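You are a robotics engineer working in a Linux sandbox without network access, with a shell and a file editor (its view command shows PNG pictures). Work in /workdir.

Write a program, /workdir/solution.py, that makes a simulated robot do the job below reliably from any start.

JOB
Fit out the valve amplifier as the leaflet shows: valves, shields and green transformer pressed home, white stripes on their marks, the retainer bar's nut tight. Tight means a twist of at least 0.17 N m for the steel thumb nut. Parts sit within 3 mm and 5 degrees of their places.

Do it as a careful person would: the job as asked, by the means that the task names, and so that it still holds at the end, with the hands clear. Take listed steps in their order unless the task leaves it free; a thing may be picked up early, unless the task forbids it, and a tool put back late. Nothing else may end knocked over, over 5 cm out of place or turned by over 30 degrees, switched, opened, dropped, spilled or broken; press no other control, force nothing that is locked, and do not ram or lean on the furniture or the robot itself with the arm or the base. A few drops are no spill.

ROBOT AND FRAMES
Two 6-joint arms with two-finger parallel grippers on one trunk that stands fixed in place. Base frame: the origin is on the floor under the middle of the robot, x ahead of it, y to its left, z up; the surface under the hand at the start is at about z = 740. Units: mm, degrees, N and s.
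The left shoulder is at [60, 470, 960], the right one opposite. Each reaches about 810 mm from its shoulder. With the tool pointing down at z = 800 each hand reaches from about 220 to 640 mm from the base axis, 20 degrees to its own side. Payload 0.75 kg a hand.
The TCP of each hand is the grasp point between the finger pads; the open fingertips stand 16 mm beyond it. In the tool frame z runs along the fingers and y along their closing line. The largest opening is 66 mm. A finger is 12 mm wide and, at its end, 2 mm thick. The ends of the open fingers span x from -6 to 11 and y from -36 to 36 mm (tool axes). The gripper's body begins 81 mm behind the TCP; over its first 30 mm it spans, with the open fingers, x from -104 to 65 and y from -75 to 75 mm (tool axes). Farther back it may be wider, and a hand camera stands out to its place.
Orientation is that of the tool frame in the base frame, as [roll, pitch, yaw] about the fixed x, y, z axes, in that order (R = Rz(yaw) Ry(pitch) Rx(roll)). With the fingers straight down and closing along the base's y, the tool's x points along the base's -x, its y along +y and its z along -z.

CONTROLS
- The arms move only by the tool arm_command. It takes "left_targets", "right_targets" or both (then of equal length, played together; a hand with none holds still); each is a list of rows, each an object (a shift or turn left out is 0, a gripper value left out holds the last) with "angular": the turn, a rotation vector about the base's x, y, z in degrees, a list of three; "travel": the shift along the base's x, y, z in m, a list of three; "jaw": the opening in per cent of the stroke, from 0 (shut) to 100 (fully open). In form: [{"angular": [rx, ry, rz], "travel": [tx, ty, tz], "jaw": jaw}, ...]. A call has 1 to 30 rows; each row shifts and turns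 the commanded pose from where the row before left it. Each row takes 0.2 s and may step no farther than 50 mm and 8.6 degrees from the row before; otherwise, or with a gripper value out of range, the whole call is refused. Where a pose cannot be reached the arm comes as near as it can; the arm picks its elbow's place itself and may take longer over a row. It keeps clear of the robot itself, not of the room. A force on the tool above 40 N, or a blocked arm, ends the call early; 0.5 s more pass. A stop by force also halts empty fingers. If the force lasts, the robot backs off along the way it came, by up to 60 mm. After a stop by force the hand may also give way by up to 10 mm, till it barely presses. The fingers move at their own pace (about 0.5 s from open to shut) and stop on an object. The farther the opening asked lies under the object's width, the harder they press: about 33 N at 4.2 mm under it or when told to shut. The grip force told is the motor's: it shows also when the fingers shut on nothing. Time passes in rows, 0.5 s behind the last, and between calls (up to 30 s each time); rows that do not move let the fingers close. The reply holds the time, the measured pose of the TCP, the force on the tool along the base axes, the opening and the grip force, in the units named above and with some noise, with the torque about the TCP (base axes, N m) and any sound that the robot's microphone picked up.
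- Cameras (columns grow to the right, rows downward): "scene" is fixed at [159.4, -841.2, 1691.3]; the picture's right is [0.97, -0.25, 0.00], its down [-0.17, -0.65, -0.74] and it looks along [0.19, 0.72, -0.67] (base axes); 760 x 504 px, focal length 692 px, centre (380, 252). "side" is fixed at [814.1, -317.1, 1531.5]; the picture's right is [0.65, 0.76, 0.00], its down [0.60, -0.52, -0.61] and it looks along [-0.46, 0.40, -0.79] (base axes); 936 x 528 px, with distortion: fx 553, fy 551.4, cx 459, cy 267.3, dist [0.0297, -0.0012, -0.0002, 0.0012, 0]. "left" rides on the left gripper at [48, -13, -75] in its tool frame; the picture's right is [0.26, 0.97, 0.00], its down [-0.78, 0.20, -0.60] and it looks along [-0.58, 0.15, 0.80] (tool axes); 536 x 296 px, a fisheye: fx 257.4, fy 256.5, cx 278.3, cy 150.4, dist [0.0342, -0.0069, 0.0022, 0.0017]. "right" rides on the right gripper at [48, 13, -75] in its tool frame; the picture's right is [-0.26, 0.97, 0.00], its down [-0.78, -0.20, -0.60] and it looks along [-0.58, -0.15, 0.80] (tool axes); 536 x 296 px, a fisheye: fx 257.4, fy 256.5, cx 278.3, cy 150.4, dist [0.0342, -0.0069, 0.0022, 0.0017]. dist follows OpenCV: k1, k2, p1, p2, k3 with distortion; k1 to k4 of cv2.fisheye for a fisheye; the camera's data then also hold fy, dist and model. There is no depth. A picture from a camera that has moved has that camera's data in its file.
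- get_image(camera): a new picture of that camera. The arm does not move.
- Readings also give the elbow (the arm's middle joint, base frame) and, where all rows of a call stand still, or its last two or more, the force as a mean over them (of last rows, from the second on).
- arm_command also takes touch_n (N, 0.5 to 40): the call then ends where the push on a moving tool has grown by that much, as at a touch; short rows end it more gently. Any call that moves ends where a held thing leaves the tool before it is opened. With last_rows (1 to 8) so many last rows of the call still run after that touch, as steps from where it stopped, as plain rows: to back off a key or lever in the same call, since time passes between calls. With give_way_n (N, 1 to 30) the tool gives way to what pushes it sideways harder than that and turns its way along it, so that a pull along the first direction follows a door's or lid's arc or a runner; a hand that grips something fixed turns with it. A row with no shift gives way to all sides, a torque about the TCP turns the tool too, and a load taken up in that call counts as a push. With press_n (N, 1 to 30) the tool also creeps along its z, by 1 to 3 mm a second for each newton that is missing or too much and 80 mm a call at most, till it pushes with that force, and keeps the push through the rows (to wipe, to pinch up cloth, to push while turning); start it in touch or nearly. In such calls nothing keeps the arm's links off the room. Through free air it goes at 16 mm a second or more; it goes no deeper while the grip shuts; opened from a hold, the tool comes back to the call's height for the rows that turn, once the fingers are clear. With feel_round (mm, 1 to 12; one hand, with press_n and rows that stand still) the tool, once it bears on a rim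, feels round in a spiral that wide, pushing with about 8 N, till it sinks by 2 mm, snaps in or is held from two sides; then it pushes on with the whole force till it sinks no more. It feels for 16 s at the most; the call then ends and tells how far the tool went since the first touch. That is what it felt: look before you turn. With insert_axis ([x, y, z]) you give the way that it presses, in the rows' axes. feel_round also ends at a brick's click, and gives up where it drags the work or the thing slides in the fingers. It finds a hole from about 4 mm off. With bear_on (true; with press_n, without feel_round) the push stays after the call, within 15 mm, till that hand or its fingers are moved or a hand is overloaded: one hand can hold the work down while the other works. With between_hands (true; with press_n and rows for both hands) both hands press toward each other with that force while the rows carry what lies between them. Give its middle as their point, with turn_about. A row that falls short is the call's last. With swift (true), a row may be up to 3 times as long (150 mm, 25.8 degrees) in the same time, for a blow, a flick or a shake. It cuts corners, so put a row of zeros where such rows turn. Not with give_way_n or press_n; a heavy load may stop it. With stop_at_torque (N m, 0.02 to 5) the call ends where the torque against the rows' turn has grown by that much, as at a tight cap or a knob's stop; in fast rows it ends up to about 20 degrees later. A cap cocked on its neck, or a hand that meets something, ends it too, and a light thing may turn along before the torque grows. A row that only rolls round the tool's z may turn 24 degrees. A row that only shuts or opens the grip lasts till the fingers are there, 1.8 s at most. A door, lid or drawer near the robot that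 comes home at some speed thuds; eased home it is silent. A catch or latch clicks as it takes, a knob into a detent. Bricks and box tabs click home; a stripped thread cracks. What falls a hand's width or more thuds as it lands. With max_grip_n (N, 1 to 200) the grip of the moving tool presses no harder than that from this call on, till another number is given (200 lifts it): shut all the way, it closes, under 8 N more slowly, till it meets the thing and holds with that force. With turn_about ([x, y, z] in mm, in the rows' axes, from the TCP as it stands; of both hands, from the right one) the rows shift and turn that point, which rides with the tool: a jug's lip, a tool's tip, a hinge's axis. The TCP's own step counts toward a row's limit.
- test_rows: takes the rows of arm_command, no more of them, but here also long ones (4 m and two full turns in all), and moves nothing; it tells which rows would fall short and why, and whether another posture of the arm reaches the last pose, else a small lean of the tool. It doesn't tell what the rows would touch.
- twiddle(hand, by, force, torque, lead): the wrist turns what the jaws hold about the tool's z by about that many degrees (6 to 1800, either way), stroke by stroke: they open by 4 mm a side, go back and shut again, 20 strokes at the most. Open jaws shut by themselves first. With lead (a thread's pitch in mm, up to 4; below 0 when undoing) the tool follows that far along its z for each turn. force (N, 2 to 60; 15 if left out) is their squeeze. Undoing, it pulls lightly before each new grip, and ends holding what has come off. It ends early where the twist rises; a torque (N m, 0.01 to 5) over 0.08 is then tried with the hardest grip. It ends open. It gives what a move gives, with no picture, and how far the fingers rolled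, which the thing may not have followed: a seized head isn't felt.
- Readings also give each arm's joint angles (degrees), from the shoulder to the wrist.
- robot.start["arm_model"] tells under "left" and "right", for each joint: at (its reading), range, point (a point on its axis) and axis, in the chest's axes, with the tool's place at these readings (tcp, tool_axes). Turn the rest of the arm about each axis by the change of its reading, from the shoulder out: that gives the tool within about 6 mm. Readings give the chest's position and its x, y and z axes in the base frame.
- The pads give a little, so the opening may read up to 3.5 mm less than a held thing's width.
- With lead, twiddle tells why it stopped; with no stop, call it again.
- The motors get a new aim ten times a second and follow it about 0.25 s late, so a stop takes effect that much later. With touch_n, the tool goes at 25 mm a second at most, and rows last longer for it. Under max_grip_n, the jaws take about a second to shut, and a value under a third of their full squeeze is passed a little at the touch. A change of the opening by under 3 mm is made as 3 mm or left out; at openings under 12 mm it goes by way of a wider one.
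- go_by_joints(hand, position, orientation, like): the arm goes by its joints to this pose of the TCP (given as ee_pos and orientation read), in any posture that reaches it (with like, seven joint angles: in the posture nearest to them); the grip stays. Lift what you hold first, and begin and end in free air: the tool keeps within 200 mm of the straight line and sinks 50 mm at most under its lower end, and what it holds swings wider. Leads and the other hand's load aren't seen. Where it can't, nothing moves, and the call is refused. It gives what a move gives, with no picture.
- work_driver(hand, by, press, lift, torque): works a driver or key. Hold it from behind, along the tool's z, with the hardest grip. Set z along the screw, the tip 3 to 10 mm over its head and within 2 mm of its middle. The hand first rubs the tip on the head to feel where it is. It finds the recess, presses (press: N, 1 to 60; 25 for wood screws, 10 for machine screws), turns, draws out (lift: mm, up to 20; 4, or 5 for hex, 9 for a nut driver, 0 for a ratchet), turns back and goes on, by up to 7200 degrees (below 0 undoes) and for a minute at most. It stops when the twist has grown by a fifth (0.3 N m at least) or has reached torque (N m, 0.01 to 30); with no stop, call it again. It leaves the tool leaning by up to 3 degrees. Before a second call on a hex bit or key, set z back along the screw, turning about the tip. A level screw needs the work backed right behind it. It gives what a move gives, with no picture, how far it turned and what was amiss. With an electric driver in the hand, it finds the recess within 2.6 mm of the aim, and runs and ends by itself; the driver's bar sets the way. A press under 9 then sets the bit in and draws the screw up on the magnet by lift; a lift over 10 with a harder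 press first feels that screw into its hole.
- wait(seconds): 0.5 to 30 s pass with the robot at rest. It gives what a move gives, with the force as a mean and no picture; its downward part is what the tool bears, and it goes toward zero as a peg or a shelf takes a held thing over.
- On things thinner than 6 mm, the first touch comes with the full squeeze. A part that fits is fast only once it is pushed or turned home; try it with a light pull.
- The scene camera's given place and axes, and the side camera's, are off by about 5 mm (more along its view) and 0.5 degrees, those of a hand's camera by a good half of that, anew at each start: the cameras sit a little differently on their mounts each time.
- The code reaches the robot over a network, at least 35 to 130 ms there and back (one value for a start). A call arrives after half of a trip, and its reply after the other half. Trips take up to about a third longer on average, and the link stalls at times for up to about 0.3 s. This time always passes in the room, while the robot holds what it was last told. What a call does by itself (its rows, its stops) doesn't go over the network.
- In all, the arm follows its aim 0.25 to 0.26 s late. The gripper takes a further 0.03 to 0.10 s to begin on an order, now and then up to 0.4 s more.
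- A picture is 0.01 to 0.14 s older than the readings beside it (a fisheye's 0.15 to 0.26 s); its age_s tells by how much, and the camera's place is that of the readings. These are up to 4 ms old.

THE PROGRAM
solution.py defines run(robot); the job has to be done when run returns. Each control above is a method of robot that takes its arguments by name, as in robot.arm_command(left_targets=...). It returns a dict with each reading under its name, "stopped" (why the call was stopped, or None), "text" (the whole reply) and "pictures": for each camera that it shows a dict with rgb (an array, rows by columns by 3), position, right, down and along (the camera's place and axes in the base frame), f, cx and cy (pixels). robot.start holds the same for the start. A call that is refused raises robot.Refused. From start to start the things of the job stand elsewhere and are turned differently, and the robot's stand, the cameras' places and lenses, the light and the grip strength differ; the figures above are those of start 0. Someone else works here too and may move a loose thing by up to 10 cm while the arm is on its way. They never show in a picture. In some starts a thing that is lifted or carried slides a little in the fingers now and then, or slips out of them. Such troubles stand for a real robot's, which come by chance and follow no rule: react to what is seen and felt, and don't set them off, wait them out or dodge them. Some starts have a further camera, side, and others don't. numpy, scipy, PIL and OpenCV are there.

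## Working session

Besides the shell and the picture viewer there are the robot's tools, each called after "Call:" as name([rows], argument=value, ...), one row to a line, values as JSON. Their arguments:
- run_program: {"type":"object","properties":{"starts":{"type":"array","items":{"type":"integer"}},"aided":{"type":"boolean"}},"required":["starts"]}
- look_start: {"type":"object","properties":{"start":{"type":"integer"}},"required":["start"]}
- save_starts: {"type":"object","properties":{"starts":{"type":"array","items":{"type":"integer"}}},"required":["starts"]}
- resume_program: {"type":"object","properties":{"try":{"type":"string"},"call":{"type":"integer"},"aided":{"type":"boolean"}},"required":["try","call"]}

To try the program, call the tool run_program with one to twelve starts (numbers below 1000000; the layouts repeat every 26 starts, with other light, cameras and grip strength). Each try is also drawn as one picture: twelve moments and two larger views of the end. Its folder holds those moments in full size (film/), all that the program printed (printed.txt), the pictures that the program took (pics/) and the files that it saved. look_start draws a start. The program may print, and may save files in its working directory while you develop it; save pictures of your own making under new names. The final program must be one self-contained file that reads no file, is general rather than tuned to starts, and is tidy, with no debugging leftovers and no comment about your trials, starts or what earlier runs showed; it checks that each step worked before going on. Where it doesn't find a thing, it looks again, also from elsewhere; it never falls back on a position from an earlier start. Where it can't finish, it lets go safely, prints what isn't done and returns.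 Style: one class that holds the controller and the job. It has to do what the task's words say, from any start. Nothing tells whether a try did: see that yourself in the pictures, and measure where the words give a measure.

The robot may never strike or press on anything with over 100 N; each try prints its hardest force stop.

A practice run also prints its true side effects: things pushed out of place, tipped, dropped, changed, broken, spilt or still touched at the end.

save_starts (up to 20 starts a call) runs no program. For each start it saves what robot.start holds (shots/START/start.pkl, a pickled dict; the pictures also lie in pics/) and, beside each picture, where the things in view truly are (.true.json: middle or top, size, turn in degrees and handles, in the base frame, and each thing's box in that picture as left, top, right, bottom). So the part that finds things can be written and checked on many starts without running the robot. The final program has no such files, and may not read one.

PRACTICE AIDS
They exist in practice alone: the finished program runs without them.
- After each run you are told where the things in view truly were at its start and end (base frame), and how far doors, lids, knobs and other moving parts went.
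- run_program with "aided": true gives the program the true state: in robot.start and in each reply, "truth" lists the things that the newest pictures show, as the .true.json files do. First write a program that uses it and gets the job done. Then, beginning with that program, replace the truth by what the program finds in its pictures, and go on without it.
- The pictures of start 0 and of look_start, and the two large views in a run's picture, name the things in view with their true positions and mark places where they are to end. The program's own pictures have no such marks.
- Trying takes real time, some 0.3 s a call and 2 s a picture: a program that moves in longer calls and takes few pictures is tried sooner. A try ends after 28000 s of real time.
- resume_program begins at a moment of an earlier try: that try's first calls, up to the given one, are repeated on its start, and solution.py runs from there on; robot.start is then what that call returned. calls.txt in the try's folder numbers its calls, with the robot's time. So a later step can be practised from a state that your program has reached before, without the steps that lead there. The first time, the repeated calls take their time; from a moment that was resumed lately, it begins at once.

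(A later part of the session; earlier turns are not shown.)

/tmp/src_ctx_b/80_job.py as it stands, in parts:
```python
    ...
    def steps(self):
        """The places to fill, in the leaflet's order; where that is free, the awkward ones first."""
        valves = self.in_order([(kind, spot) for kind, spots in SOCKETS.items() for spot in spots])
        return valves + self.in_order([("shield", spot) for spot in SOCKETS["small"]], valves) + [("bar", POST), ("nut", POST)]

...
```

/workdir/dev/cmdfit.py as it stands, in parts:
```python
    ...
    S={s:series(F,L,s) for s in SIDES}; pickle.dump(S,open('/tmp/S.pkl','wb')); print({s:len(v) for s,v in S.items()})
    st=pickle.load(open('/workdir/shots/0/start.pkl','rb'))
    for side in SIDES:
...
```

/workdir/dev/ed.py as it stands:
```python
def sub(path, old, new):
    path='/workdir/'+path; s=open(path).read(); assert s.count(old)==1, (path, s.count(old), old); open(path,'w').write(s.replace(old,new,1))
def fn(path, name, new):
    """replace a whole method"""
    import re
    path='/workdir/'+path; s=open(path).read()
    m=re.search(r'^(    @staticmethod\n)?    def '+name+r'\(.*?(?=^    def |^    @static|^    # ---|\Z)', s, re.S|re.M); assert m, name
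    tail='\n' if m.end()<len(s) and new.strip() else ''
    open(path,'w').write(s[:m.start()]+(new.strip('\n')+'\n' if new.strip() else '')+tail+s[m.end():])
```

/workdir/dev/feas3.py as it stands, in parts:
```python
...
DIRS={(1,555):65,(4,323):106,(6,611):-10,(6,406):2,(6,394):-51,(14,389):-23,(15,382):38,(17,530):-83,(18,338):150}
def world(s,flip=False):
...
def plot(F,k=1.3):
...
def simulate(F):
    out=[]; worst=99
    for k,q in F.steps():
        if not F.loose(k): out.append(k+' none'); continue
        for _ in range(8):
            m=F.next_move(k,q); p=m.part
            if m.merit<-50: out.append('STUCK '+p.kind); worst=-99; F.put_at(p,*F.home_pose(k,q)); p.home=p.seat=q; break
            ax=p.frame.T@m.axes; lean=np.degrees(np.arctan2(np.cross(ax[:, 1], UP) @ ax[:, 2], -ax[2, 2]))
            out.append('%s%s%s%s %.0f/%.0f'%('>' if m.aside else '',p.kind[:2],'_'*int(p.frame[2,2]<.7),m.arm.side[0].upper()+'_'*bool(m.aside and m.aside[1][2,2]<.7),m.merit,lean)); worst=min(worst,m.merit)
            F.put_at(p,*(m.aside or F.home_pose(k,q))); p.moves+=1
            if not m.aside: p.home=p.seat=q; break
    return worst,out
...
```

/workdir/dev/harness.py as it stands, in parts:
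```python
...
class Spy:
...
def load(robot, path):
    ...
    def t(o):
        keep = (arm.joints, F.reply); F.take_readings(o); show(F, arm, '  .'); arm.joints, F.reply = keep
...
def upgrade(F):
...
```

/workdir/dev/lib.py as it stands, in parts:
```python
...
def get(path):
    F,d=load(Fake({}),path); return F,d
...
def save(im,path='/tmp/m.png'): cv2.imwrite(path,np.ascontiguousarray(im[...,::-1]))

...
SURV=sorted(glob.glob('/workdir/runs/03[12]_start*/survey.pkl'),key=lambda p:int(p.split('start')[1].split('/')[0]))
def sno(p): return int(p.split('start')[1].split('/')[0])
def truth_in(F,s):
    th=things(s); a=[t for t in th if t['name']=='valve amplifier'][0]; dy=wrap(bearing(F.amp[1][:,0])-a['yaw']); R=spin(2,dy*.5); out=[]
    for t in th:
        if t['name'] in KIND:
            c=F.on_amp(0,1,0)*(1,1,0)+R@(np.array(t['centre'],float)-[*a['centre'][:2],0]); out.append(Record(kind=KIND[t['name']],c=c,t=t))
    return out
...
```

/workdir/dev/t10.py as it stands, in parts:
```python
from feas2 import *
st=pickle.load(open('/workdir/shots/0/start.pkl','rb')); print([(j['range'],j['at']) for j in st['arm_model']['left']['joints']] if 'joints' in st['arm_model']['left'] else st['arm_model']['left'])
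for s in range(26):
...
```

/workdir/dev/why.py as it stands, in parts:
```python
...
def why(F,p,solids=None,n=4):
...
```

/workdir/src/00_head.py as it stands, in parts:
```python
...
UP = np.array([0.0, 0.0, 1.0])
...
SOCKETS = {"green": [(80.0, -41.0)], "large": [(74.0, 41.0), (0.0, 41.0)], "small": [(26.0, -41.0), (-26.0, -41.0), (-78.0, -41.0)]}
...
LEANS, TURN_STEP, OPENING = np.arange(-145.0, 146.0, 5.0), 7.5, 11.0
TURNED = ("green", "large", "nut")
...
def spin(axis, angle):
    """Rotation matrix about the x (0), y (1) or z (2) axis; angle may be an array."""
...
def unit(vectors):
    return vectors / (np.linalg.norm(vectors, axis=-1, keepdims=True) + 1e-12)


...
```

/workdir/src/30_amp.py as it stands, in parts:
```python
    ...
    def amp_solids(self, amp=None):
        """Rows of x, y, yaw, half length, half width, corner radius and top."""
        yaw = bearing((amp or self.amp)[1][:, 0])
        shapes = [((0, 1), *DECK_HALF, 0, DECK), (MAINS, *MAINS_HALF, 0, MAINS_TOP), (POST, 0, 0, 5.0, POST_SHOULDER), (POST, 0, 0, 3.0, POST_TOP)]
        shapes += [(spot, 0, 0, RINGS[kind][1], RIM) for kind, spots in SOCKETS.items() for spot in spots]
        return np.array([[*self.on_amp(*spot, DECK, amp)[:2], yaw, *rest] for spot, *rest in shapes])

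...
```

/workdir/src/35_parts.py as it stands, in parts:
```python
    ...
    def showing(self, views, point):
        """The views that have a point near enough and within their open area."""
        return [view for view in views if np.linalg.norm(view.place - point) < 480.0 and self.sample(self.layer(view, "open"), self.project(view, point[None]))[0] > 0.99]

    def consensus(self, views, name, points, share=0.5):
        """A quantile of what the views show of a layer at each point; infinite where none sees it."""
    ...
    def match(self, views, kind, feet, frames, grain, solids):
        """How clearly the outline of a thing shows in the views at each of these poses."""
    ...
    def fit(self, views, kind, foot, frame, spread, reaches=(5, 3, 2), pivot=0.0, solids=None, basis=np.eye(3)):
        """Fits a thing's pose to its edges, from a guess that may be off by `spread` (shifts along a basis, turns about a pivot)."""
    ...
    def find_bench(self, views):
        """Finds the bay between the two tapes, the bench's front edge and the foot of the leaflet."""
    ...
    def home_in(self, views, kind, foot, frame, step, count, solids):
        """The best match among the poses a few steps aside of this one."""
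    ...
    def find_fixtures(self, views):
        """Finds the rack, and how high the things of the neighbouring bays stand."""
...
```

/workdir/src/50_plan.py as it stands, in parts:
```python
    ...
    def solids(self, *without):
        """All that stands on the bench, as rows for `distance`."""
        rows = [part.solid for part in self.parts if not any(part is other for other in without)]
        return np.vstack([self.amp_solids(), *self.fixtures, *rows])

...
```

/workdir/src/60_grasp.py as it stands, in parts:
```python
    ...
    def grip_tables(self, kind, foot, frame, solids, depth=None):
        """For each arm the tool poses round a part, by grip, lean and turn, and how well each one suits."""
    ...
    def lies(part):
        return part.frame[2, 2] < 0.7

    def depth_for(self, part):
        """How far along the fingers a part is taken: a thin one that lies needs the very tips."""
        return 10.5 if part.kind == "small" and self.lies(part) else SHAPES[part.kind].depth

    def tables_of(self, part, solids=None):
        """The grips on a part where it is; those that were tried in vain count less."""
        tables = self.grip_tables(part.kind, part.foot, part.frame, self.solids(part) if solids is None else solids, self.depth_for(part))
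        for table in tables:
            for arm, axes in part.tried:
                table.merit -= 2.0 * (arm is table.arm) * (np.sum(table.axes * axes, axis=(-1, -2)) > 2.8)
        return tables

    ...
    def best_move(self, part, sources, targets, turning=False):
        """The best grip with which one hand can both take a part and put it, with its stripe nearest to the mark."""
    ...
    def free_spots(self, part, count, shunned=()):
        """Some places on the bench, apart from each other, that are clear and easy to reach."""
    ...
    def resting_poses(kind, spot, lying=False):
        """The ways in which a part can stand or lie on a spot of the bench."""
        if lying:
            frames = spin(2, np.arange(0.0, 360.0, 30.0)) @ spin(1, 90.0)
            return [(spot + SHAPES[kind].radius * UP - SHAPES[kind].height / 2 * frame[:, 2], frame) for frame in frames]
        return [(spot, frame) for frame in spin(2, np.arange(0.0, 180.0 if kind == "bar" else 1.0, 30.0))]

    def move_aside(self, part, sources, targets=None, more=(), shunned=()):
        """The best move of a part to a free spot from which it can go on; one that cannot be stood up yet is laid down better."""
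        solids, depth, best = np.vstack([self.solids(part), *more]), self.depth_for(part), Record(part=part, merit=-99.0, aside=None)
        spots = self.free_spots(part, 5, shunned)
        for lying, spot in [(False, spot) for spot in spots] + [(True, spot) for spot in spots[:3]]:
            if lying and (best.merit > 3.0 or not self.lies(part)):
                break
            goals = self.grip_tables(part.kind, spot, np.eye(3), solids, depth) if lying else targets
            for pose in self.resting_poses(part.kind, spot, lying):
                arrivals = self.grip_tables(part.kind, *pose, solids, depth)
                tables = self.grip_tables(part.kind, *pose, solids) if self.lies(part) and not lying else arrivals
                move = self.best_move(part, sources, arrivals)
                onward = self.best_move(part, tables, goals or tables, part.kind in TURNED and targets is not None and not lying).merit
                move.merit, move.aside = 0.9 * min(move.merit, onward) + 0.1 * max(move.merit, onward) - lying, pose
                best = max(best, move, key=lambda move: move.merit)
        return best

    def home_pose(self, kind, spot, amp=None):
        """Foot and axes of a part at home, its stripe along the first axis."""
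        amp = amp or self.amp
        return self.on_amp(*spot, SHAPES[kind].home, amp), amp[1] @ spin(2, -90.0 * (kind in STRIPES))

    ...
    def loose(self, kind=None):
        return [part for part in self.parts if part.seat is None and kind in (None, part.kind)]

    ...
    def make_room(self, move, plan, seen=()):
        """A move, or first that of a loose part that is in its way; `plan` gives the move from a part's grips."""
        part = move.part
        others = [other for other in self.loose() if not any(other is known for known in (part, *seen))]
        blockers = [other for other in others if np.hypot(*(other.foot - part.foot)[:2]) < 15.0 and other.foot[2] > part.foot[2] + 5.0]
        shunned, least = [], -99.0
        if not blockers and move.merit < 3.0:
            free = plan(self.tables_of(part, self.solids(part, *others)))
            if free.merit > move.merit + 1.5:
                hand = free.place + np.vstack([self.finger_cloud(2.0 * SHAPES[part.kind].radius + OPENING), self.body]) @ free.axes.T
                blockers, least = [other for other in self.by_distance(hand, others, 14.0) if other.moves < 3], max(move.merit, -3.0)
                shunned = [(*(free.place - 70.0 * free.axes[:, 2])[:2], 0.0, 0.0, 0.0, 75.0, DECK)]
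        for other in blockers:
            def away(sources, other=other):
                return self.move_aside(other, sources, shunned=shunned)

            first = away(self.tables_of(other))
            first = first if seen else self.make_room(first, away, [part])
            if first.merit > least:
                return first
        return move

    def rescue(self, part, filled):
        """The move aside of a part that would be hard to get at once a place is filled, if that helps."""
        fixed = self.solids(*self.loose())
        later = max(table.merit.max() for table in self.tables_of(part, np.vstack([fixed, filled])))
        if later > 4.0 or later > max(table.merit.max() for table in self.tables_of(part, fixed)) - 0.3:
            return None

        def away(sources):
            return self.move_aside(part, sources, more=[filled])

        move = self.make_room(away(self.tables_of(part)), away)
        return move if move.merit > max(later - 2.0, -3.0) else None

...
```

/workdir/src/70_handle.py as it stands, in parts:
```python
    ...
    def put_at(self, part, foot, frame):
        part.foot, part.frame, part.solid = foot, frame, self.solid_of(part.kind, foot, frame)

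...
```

```bash
cd /workdir/dev; export PYTHONPATH=$PYTHONPATH:.; cat > /tmp/a.py <<'E'
from why import *
F=world(1); p=[p for p in F.loose() if F.lies(p)][0]
for q,s in zip([q for q in F.loose('small') if q is not p],SOCKETS['small'][::-1]): F.put_at(q,*F.home_pose('small',s)); q.home=q.seat=s
print([(k,q) for k,q in world(1).steps()])
why(F,p,n=1); why(F,p,F.solids(p),n=1)
m=F.move_aside(p,F.tables_of(p,F.solids(*F.loose()))); print(m.merit,m.aside)
d=pickle.load(open('/workdir/shots/0/start.pkl','rb')); print([j['range'] for j in d['arm_model']['left']['joints']] if 'joints' in d['arm_model']['left'] else d['arm_model']['left'])
E
python3 /tmp/a.py
```

```text
[('small', (-78.0, -41.0)), ('small', (-26.0, -41.0)), ('small', (26.0, -41.0)), ('green', (80.0, -41.0)), ('large', (0.0, 41.0)), ('large', (74.0, 41.0)), ('shield', (26.0, -41.0)), ('shield', (-78.0, -41.0)), ('shield', (-26.0, -41.0)), ('bar', (37.0, 41.0)), ('nut', (37.0, 41.0))]
small left merit -24.1 grip 0 lean -100.0 z [ 0.62 -0.1  -0.78] y [ 0.72 -0.34  0.61] stretch 578 j [ 51.  66.  46. -37.  44. -39.] finger -13.8 [495. 150. 790.] body -9.4 [495. 150. 790.] [ 20. -76. -68.] room f -13.8 b -9.4 clear -15.4
small right merit -0.3 grip 0 lean 125.0 z [ 0.43  0.43 -0.79] y [-0.88  0.41 -0.26] stretch 561 j [ 44.  61.  56.   1.  26. -27.] finger 4.9 [495. 150. 790.] body 13.8 [470. -82. 762.] [ 62.  24. -70.] room f 4.1 b 27.6 clear 4.1
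small left merit -24.1 grip 0 lean -100.0 z [ 0.62 -0.1  -0.78] y [ 0.72 -0.34  0.61] stretch 578 j [ 51.  66.  46. -37.  44. -39.] finger -13.8 [495. 150. 790.] body -9.4 [495. 150. 790.] [ 20. -76. -68.] room f -13.8 b -9.4 clear -15.4
small right merit -0.3 grip 0 lean 125.0 z [ 0.43  0.43 -0.79] y [-0.88  0.41 -0.26] stretch 561 j [ 44.  61.  56.   1.  26. -27.] finger 4.9 [495. 150. 790.] body 11.1 [ 543. -111.  846.] [ 62. -24. -81.] room f 4.1 b 27.6 clear 4.1
-6.568987615101819 (array([258.  ,   4.75, 750.4 ]), array([[ 0.  ,  0.87,  0.5 ],
       [-0.  ,  0.5 , -0.87],
       [-1.  ,  0.  ,  0.  ]]))
{'at': [51.3, 13.82, 0.0, 75.04, 0.01, 91.95, 51.22], 'range': [[-175.0, 175.0], [-104.0, 70.0], [0.0, 0.0], [2.0, 178.0], [-175.0, 175.0], [-105.0, 126.0], [-175.0, 175.0]], 'point': [[60.0, 470.0, -48.0], [60.0, 470.0, 0.0], [60.0, 470.0, 0.0], [141.0, 368.9, 277.1], [266.0, 212.9, 281.1], [328.5, 134.9, 283.0], [327.6, 136.0, 178.3]], 'axis': [[0.0, 0.0, -1.0], [0.7804, 0.6253, 0.0], [0.0, 0.0, 0.0], [0.7804, 0.6253, 0.0], [-0.6252, 0.7802, -0.0199], [0.7804, 0.6253, -0.0002], [0.009, -0.0109, 0.9999]], 'slides': [False, False, False, False, False, False, False], 'tcp': [326.8, 137.0, 83.3], 'tool_axes': [[-1.0, 0.0005, 0.0082], [0.0006, 0.9999, 0.0109], [-0.0082, 0.0109, -0.9999]]}
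```

```bash
cd /workdir/dev; export PYTHONPATH=$PYTHONPATH:.; python3 - <<'E'
from ed import *
fn('src/60_grasp.py','move_aside','''
    def move_aside(self, part, sources, targets=None, more=(), shunned=()):
        """The best move of a part to a free spot from which it can go on; one that cannot be stood up yet is laid down better."""
        solids, depth, best = np.vstack([self.solids(part), *more]), self.depth_for(part), Record(part=part, merit=-99.0, aside=None)
        spots, upright = self.free_spots(part, 6, shunned), []
        for lying in (False, True):
            if lying and (best.merit > 2.0 or not self.lies(part)):
                break
            goals = [Record(merit=np.max([table.merit for table in tables], axis=0)) for tables in zip(*upright)] if lying else targets
            for pose in (pose for spot in spots for pose in self.resting_poses(part.kind, spot, lying)):
                arrivals = self.grip_tables(part.kind, *pose, solids, depth)
                tables = self.grip_tables(part.kind, *pose, solids) if self.lies(part) and not lying else arrivals
                move = self.best_move(part, sources, arrivals)
                onward = self.best_move(part, tables, goals or tables, part.kind in TURNED and targets is not None and not lying).merit
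                move.merit, move.aside = 0.9 * min(move.merit, onward) + 0.1 * max(move.merit, onward) - lying, pose
                best = max(best, move, key=lambda move: move.merit)
                upright += [] if lying else [arrivals]
        return best
''')
sub('src/60_grasp.py','frames = spin(2, np.arange(0.0, 360.0, 30.0)) @ spin(1, 90.0)','frames = spin(2, np.arange(0.0, 360.0, 45.0)) @ spin(1, 90.0)')
sub('src/60_grasp.py','max(move.merit, -3.0)\n','max(move.merit, -6.0)\n')
sub('src/60_grasp.py','max(later - 2.0, -3.0)','max(later - 2.0, -6.0)')
sub('src/60_grasp.py','if not blockers and move.merit < 3.0:','if not blockers and move.merit < 2.0:')
E
(python3 feas3.py 1 18 14 17 > /tmp/f1.txt &  python3 feas3.py 4 15 10 12 > /tmp/f2.txt; wait); cat /tmp/f1.txt /tmp/f2.txt
```

```text
1 134s yaw76 WORST -5.2 smL 9/40 | smL 10/15 | >sm_R_ -5/120 | sm_L 2/70 | >laR 11/15 | >grR 10/35 | grL 9/5 | laL 7/40 | laL 11/15 | shL 9/10 | shL 9/20 | shL 9/15 | baL 6/15 | nuL 7/0
18 116s yaw-88 WORST 3.0 laL 7/35 | grL 11/15 | smL 10/15 | >smR 3/60 | smL 10/15 | >baL 7/0 | sm_L 4/-70 | laL 8/40 | shL 8/15 | shL 9/15 | >shR 6/50 | shL 9/15 | baL 6/5 | nuL 7/5
14 68s yaw-82 WORST 2.7 laR 8/40 | >laR 4/60 | laL 7/40 | smR 10/20 | grR 10/15 | smL 10/15 | >sm_R 3/65 | smR 7/60 | shL 9/20 | shL 9/15 | shL 9/15 | >baR 3/10 | baL 3/35 | nuR 3/40
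17 68s yaw-174 WORST 6.2 laL 7/20 | >smR 11/35 | >sm_R 8/50 | smL 10/10 | smL 9/5 | smL 7/40 | grL 9/-5 | laR 10/40 | shL 9/15 | shL 9/5 | shL 9/15 | baL 6/15 | nuL 6/10
4 209s yaw-89 WORST 2.9 smL 11/15 | >laR 10/35 | smR 3/50 | >laR 10/30 | >shR 11/15 | >sm_R_ 6/85 | sm_R 3/60 | grR 11/15 | >laR 10/20 | laL 9/20 | laR 10/20 | shR 9/15 | shL 9/15 | shL 9/15 | baR 6/30 | nuR 4/25
15 112s yaw-174 WORST -1.2 >laR 6/20 | laR 4/40 | >smR 8/15 | smL 8/45 | smL 5/60 | sm_R -1/75 | grR 9/40 | laR 11/20 | >shR 5/30 | shL 4/45 | shL 8/40 | shL 8/30 | baR 6/25 | nuR 4/30
10 54s yaw-13 WORST -2.5 >laR -1/30 | laR -3/50 | laR 7/40 | grR 9/40 | smR 10/25 | smR 10/15 | smR 11/15 | shR 8/25 | shR 9/20 | shR 9/15 | >baR 3/0 | baL 3/40 | nuR 2/45
12 46s yaw-90 WORST 4.8 laR 8/40 | grR 8/45 | smL 10/20 | smL 10/40 | smL 11/15 | >laR 5/55 | >shL 6/50 | laL 10/20 | shL 9/15 | shL 9/15 | shL 9/15 | baL 6/25 | nuL 5/20
```

```bash
cd /workdir/dev; export PYTHONPATH=$PYTHONPATH:.; cat > /tmp/a.py <<'E'
from why import *
F=world(1); p=[p for p in F.loose() if F.lies(p)][0]
for q,s in zip([q for q in F.loose('small') if q is not p],SOCKETS['small'][::-1]): F.put_at(q,*F.home_pose('small',s)); q.home=q.seat=s
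src=F.tables_of(p); so=F.solids(p); spots=F.free_spots(p,6); print(F.front,F.middle,F.back,spots)
up=[F.grip_tables('small',s,np.eye(3),so,10.5) for s in spots]
goals=[Record(merit=np.max([t.merit for t in T],0)) for T in zip(*up)]
for s in spots:
    row=[]
    for pose in F.resting_poses('small',s,True):
        a=F.grip_tables('small',*pose,so,10.5); row.append('%.0f/%.0f'%(F.best_move(p,src,a).merit,F.best_move(p,a,goals).merit))
    print(s,row)
save(plot(F))
E
python3 /tmp/a.py
```

```text
237 50.5 659.0 [array([272. , -19.5, 740. ]), array([372. ,  20.5, 740. ]), array([362. , 160.5, 740. ]), array([272. ,  80.5, 740. ]), array([352. ,  90.5, 740. ]), array([442. ,  10.5, 740. ])]
[272.  -19.5 740. ] ['-15/1', '-4/-4', '0/-6', '0/-16', '-0/-26', '-16/-11', '-8/1', '-7/6']
[372.   20.5 740. ] ['-6/-6', '-0/-19', '0/-17', '-2/-8', '-9/-3', '-24/-0', '-23/3', '-13/-3']
[362.  160.5 740. ] ['-18/-10', '-13/-4', '-16/-2', '-17/-3', '-22/-6', '-22/-4', '-22/-12', '-22/-21']
[272.   80.5 740. ] ['-15/-13', '-7/-2', '-11/-9', '-6/-16', '-15/-26', '-21/-10', '-22/-10', '-23/-2']
[352.   90.5 740. ] ['-12/-18', '-9/-16', '-12/-4', '-15/-4', '-23/-8', '-23/-2', '-23/-6', '-14/-12']
[442.   10.5 740. ] ['-7/-20', '-0/-26', '-1/-20', '-5/-13', '-27/-4', '-24/-0', '-24/-5', '-15/-12']
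```

View /tmp/m.png

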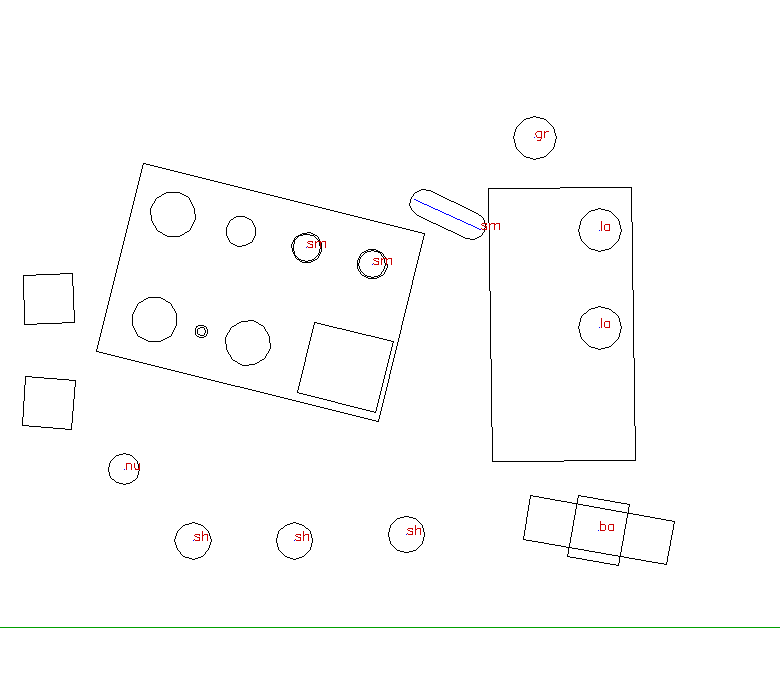

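```bash
cd /workdir/dev; export PYTHONPATH=$PYTHONPATH:.; python3 - <<'E'
from ed import *
sub('src/60_grasp.py','''            goals = [Record(merit=np.max([table.merit for table in tables], axis=0)) for tables in zip(*upright)] if lying else targets
''','''            across = np.where(np.abs(np.abs(LEANS) - 90.0) < 12.0, 0.5, -99.0)[:, None]
            goals = [Record(merit=np.maximum(np.max([table.merit for table in tables], axis=0), across)) for tables in zip(*upright)] if lying else targets
''')
E
cat > /tmp/a.py <<'E'
from feas3 import *
def both(F,V,foot,frame,solids,step=1.5,cnt=4,grain=1.5):
    out=[]
    for f,fr in ((foot,frame),(foot+61*frame[:,2],spin(2,180)@frame)):
        f,fr=F.home_in(V,'small',f,fr,step,cnt,solids); fit=F.fit(V,'small',f,fr,(3,3,2,2,2,5),(2,2),33.,solids)
        m=F.match(V,'small',fit.foot[None],fit.frame[None],grain,solids)[0]
        def dark(z,ws):
            side=unit(np.cross(fit.frame[:,2],UP)); P=np.array([fit.foot+zz*fit.frame[:,2]+w*side for zz in z for w in ws])
            return np.mean(F.consensus(V,'light',P))
        out.append('m %.2f sh %.2f cap %.2f base %.2f'%(m,fit.share,dark((45,47,49),(-6,-4,4,6)),dark((8,10,12),(-6,-4,4,6))))
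    return out
for s in (1,4,6,14,15,17,18):
    F,d=get([p for p in SURV if sno(p)==s][0]); V=d['views']; F.parts=[]; F.fixtures=[]; upgrade(F); F.find_bench(V); F.find_fixtures(V)
    for t in truth_in(F,s):
        if t.t['tilt']>45:
            fr=spin(2,DIRS[s,int(t.t['centre'][0])])@spin(1,90); c=t.c.copy(); c[2]=750.4; near=F.showing(V,c)
            print(s,len(near),both(F,near,c-28*fr[:,2],fr,F.solids(),2.,4,2.))
F,d=get('/workdir/runs/044_start4/m3.pkl')
for v in d['views'][:2]:
    k,foot,frame=v.held; print(both(F,[v],foot+61*frame[:,2],spin(2,180)@frame,F.amp_solids()))
E
python3 /tmp/a.py
```

```text
1 23 ['m 0.58 sh 0.84 cap 0.52 base 0.62', 'm 0.48 sh 0.67 cap 0.48 base 0.80']
4 6 ['m 0.55 sh 0.69 cap 0.49 base 0.61', 'm 0.41 sh 0.62 cap 0.56 base 0.76']
6 18 ['m 0.43 sh 0.55 cap 0.48 base 0.61', 'm 0.36 sh 0.50 cap 0.71 base 0.74']
6 8 ['m 0.60 sh 0.77 cap 0.49 base 0.61', 'm 0.47 sh 0.61 cap 0.62 base 0.92']
6 11 ['m 0.60 sh 0.78 cap 0.47 base 0.63', 'm 0.47 sh 0.64 cap 0.73 base 0.51']
14 8 ['m 0.52 sh 0.69 cap 0.46 base 0.70', 'm 0.31 sh 0.52 cap 0.64 base 0.60']
15 8 ['m 0.46 sh 0.58 cap 0.50 base 0.73', 'm 0.43 sh 0.61 cap 0.53 base 0.87']
17 10 ['m 0.52 sh 0.65 cap 0.52 base 0.59', 'm 0.49 sh 0.56 cap 0.55 base 0.98']
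18 12 ['m 0.60 sh 0.72 cap 0.47 base 0.64', 'm 0.50 sh 0.54 cap 0.44 base 0.86']
['m 0.46 sh 0.68 cap 0.40 base 0.41', 'm 0.39 sh 0.46 cap 0.40 base 0.91']
['m 0.62 sh 0.71 cap 0.20 base 0.44', 'm 0.47 sh 0.57 cap 0.37 base 0.93']
```

```bash
cd /workdir; ls; ls src dev; wc -l src/*; ls runs | tail -20
```

```text
dev
pics
runs
shots
solution.py
src
start0
dev:
V.pkl
V2.pkl
ba1.py
ba2.py
ba3.py
ba_amp.py
base.py
build.py
cam.py
cmdfit.py
cmdfit2.py
cmdfit3.py
e1.py
e10.py
e11.py
e12.py
e13.py
e14.py
e15.py
e16.py
e17.py
e18.py
e2.py
e3.py
e4.py
e5.py
e6.py
e7.py
e8.py
e9.py
ed.py
feas.py
feas2.py
feas3.py
fr.py
fr2.py
fr3.py
harness.py
lib.py
mont.py
ortho.py
plan_plot.py
plot.py
reach.py
sag.py
st.py
survey.py
survey.txt
sv.py
sweep.py
t1.py
t10.py
t11.py
t12.py
t13.py
t14.py
t15.py
t2.py
t3.py
t4.py
t5.py
t6.py
t7.py
t8.py
t9.py
t_amp.py
tips.py
tips2.py
tq.py
tr.py
tr2.py
tr3.py
tr4.py
v1.png
v2.png
views.py
vw.py
why.py

src:
00_head.py
05_init.py
10_arm.py
20_see.py
30_amp.py
35_parts.py
40_survey.py
50_plan.py
60_grasp.py
70_handle.py
75_fit.py
80_job.py
99_run.py
   145 src/00_head.py
    10 src/05_init.py
   298 src/10_arm.py
   157 src/20_see.py
   207 src/30_amp.py
   227 src/35_parts.py
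   102 src/40_survey.py
    90 src/50_plan.py
   210 src/60_grasp.py
   228 src/70_handle.py
   217 src/75_fit.py
    93 src/80_job.py
     2 src/99_run.py
  1986 total
032_start7
033_start0
034_start0
035_start0
036_start0
037_start0
038_start0
039_start0
040_start0
041_start0
042_start0
043_start0
044_start0
044_start1
044_start2
044_start3
044_start4
044_start5
044_start7
044_start8
```

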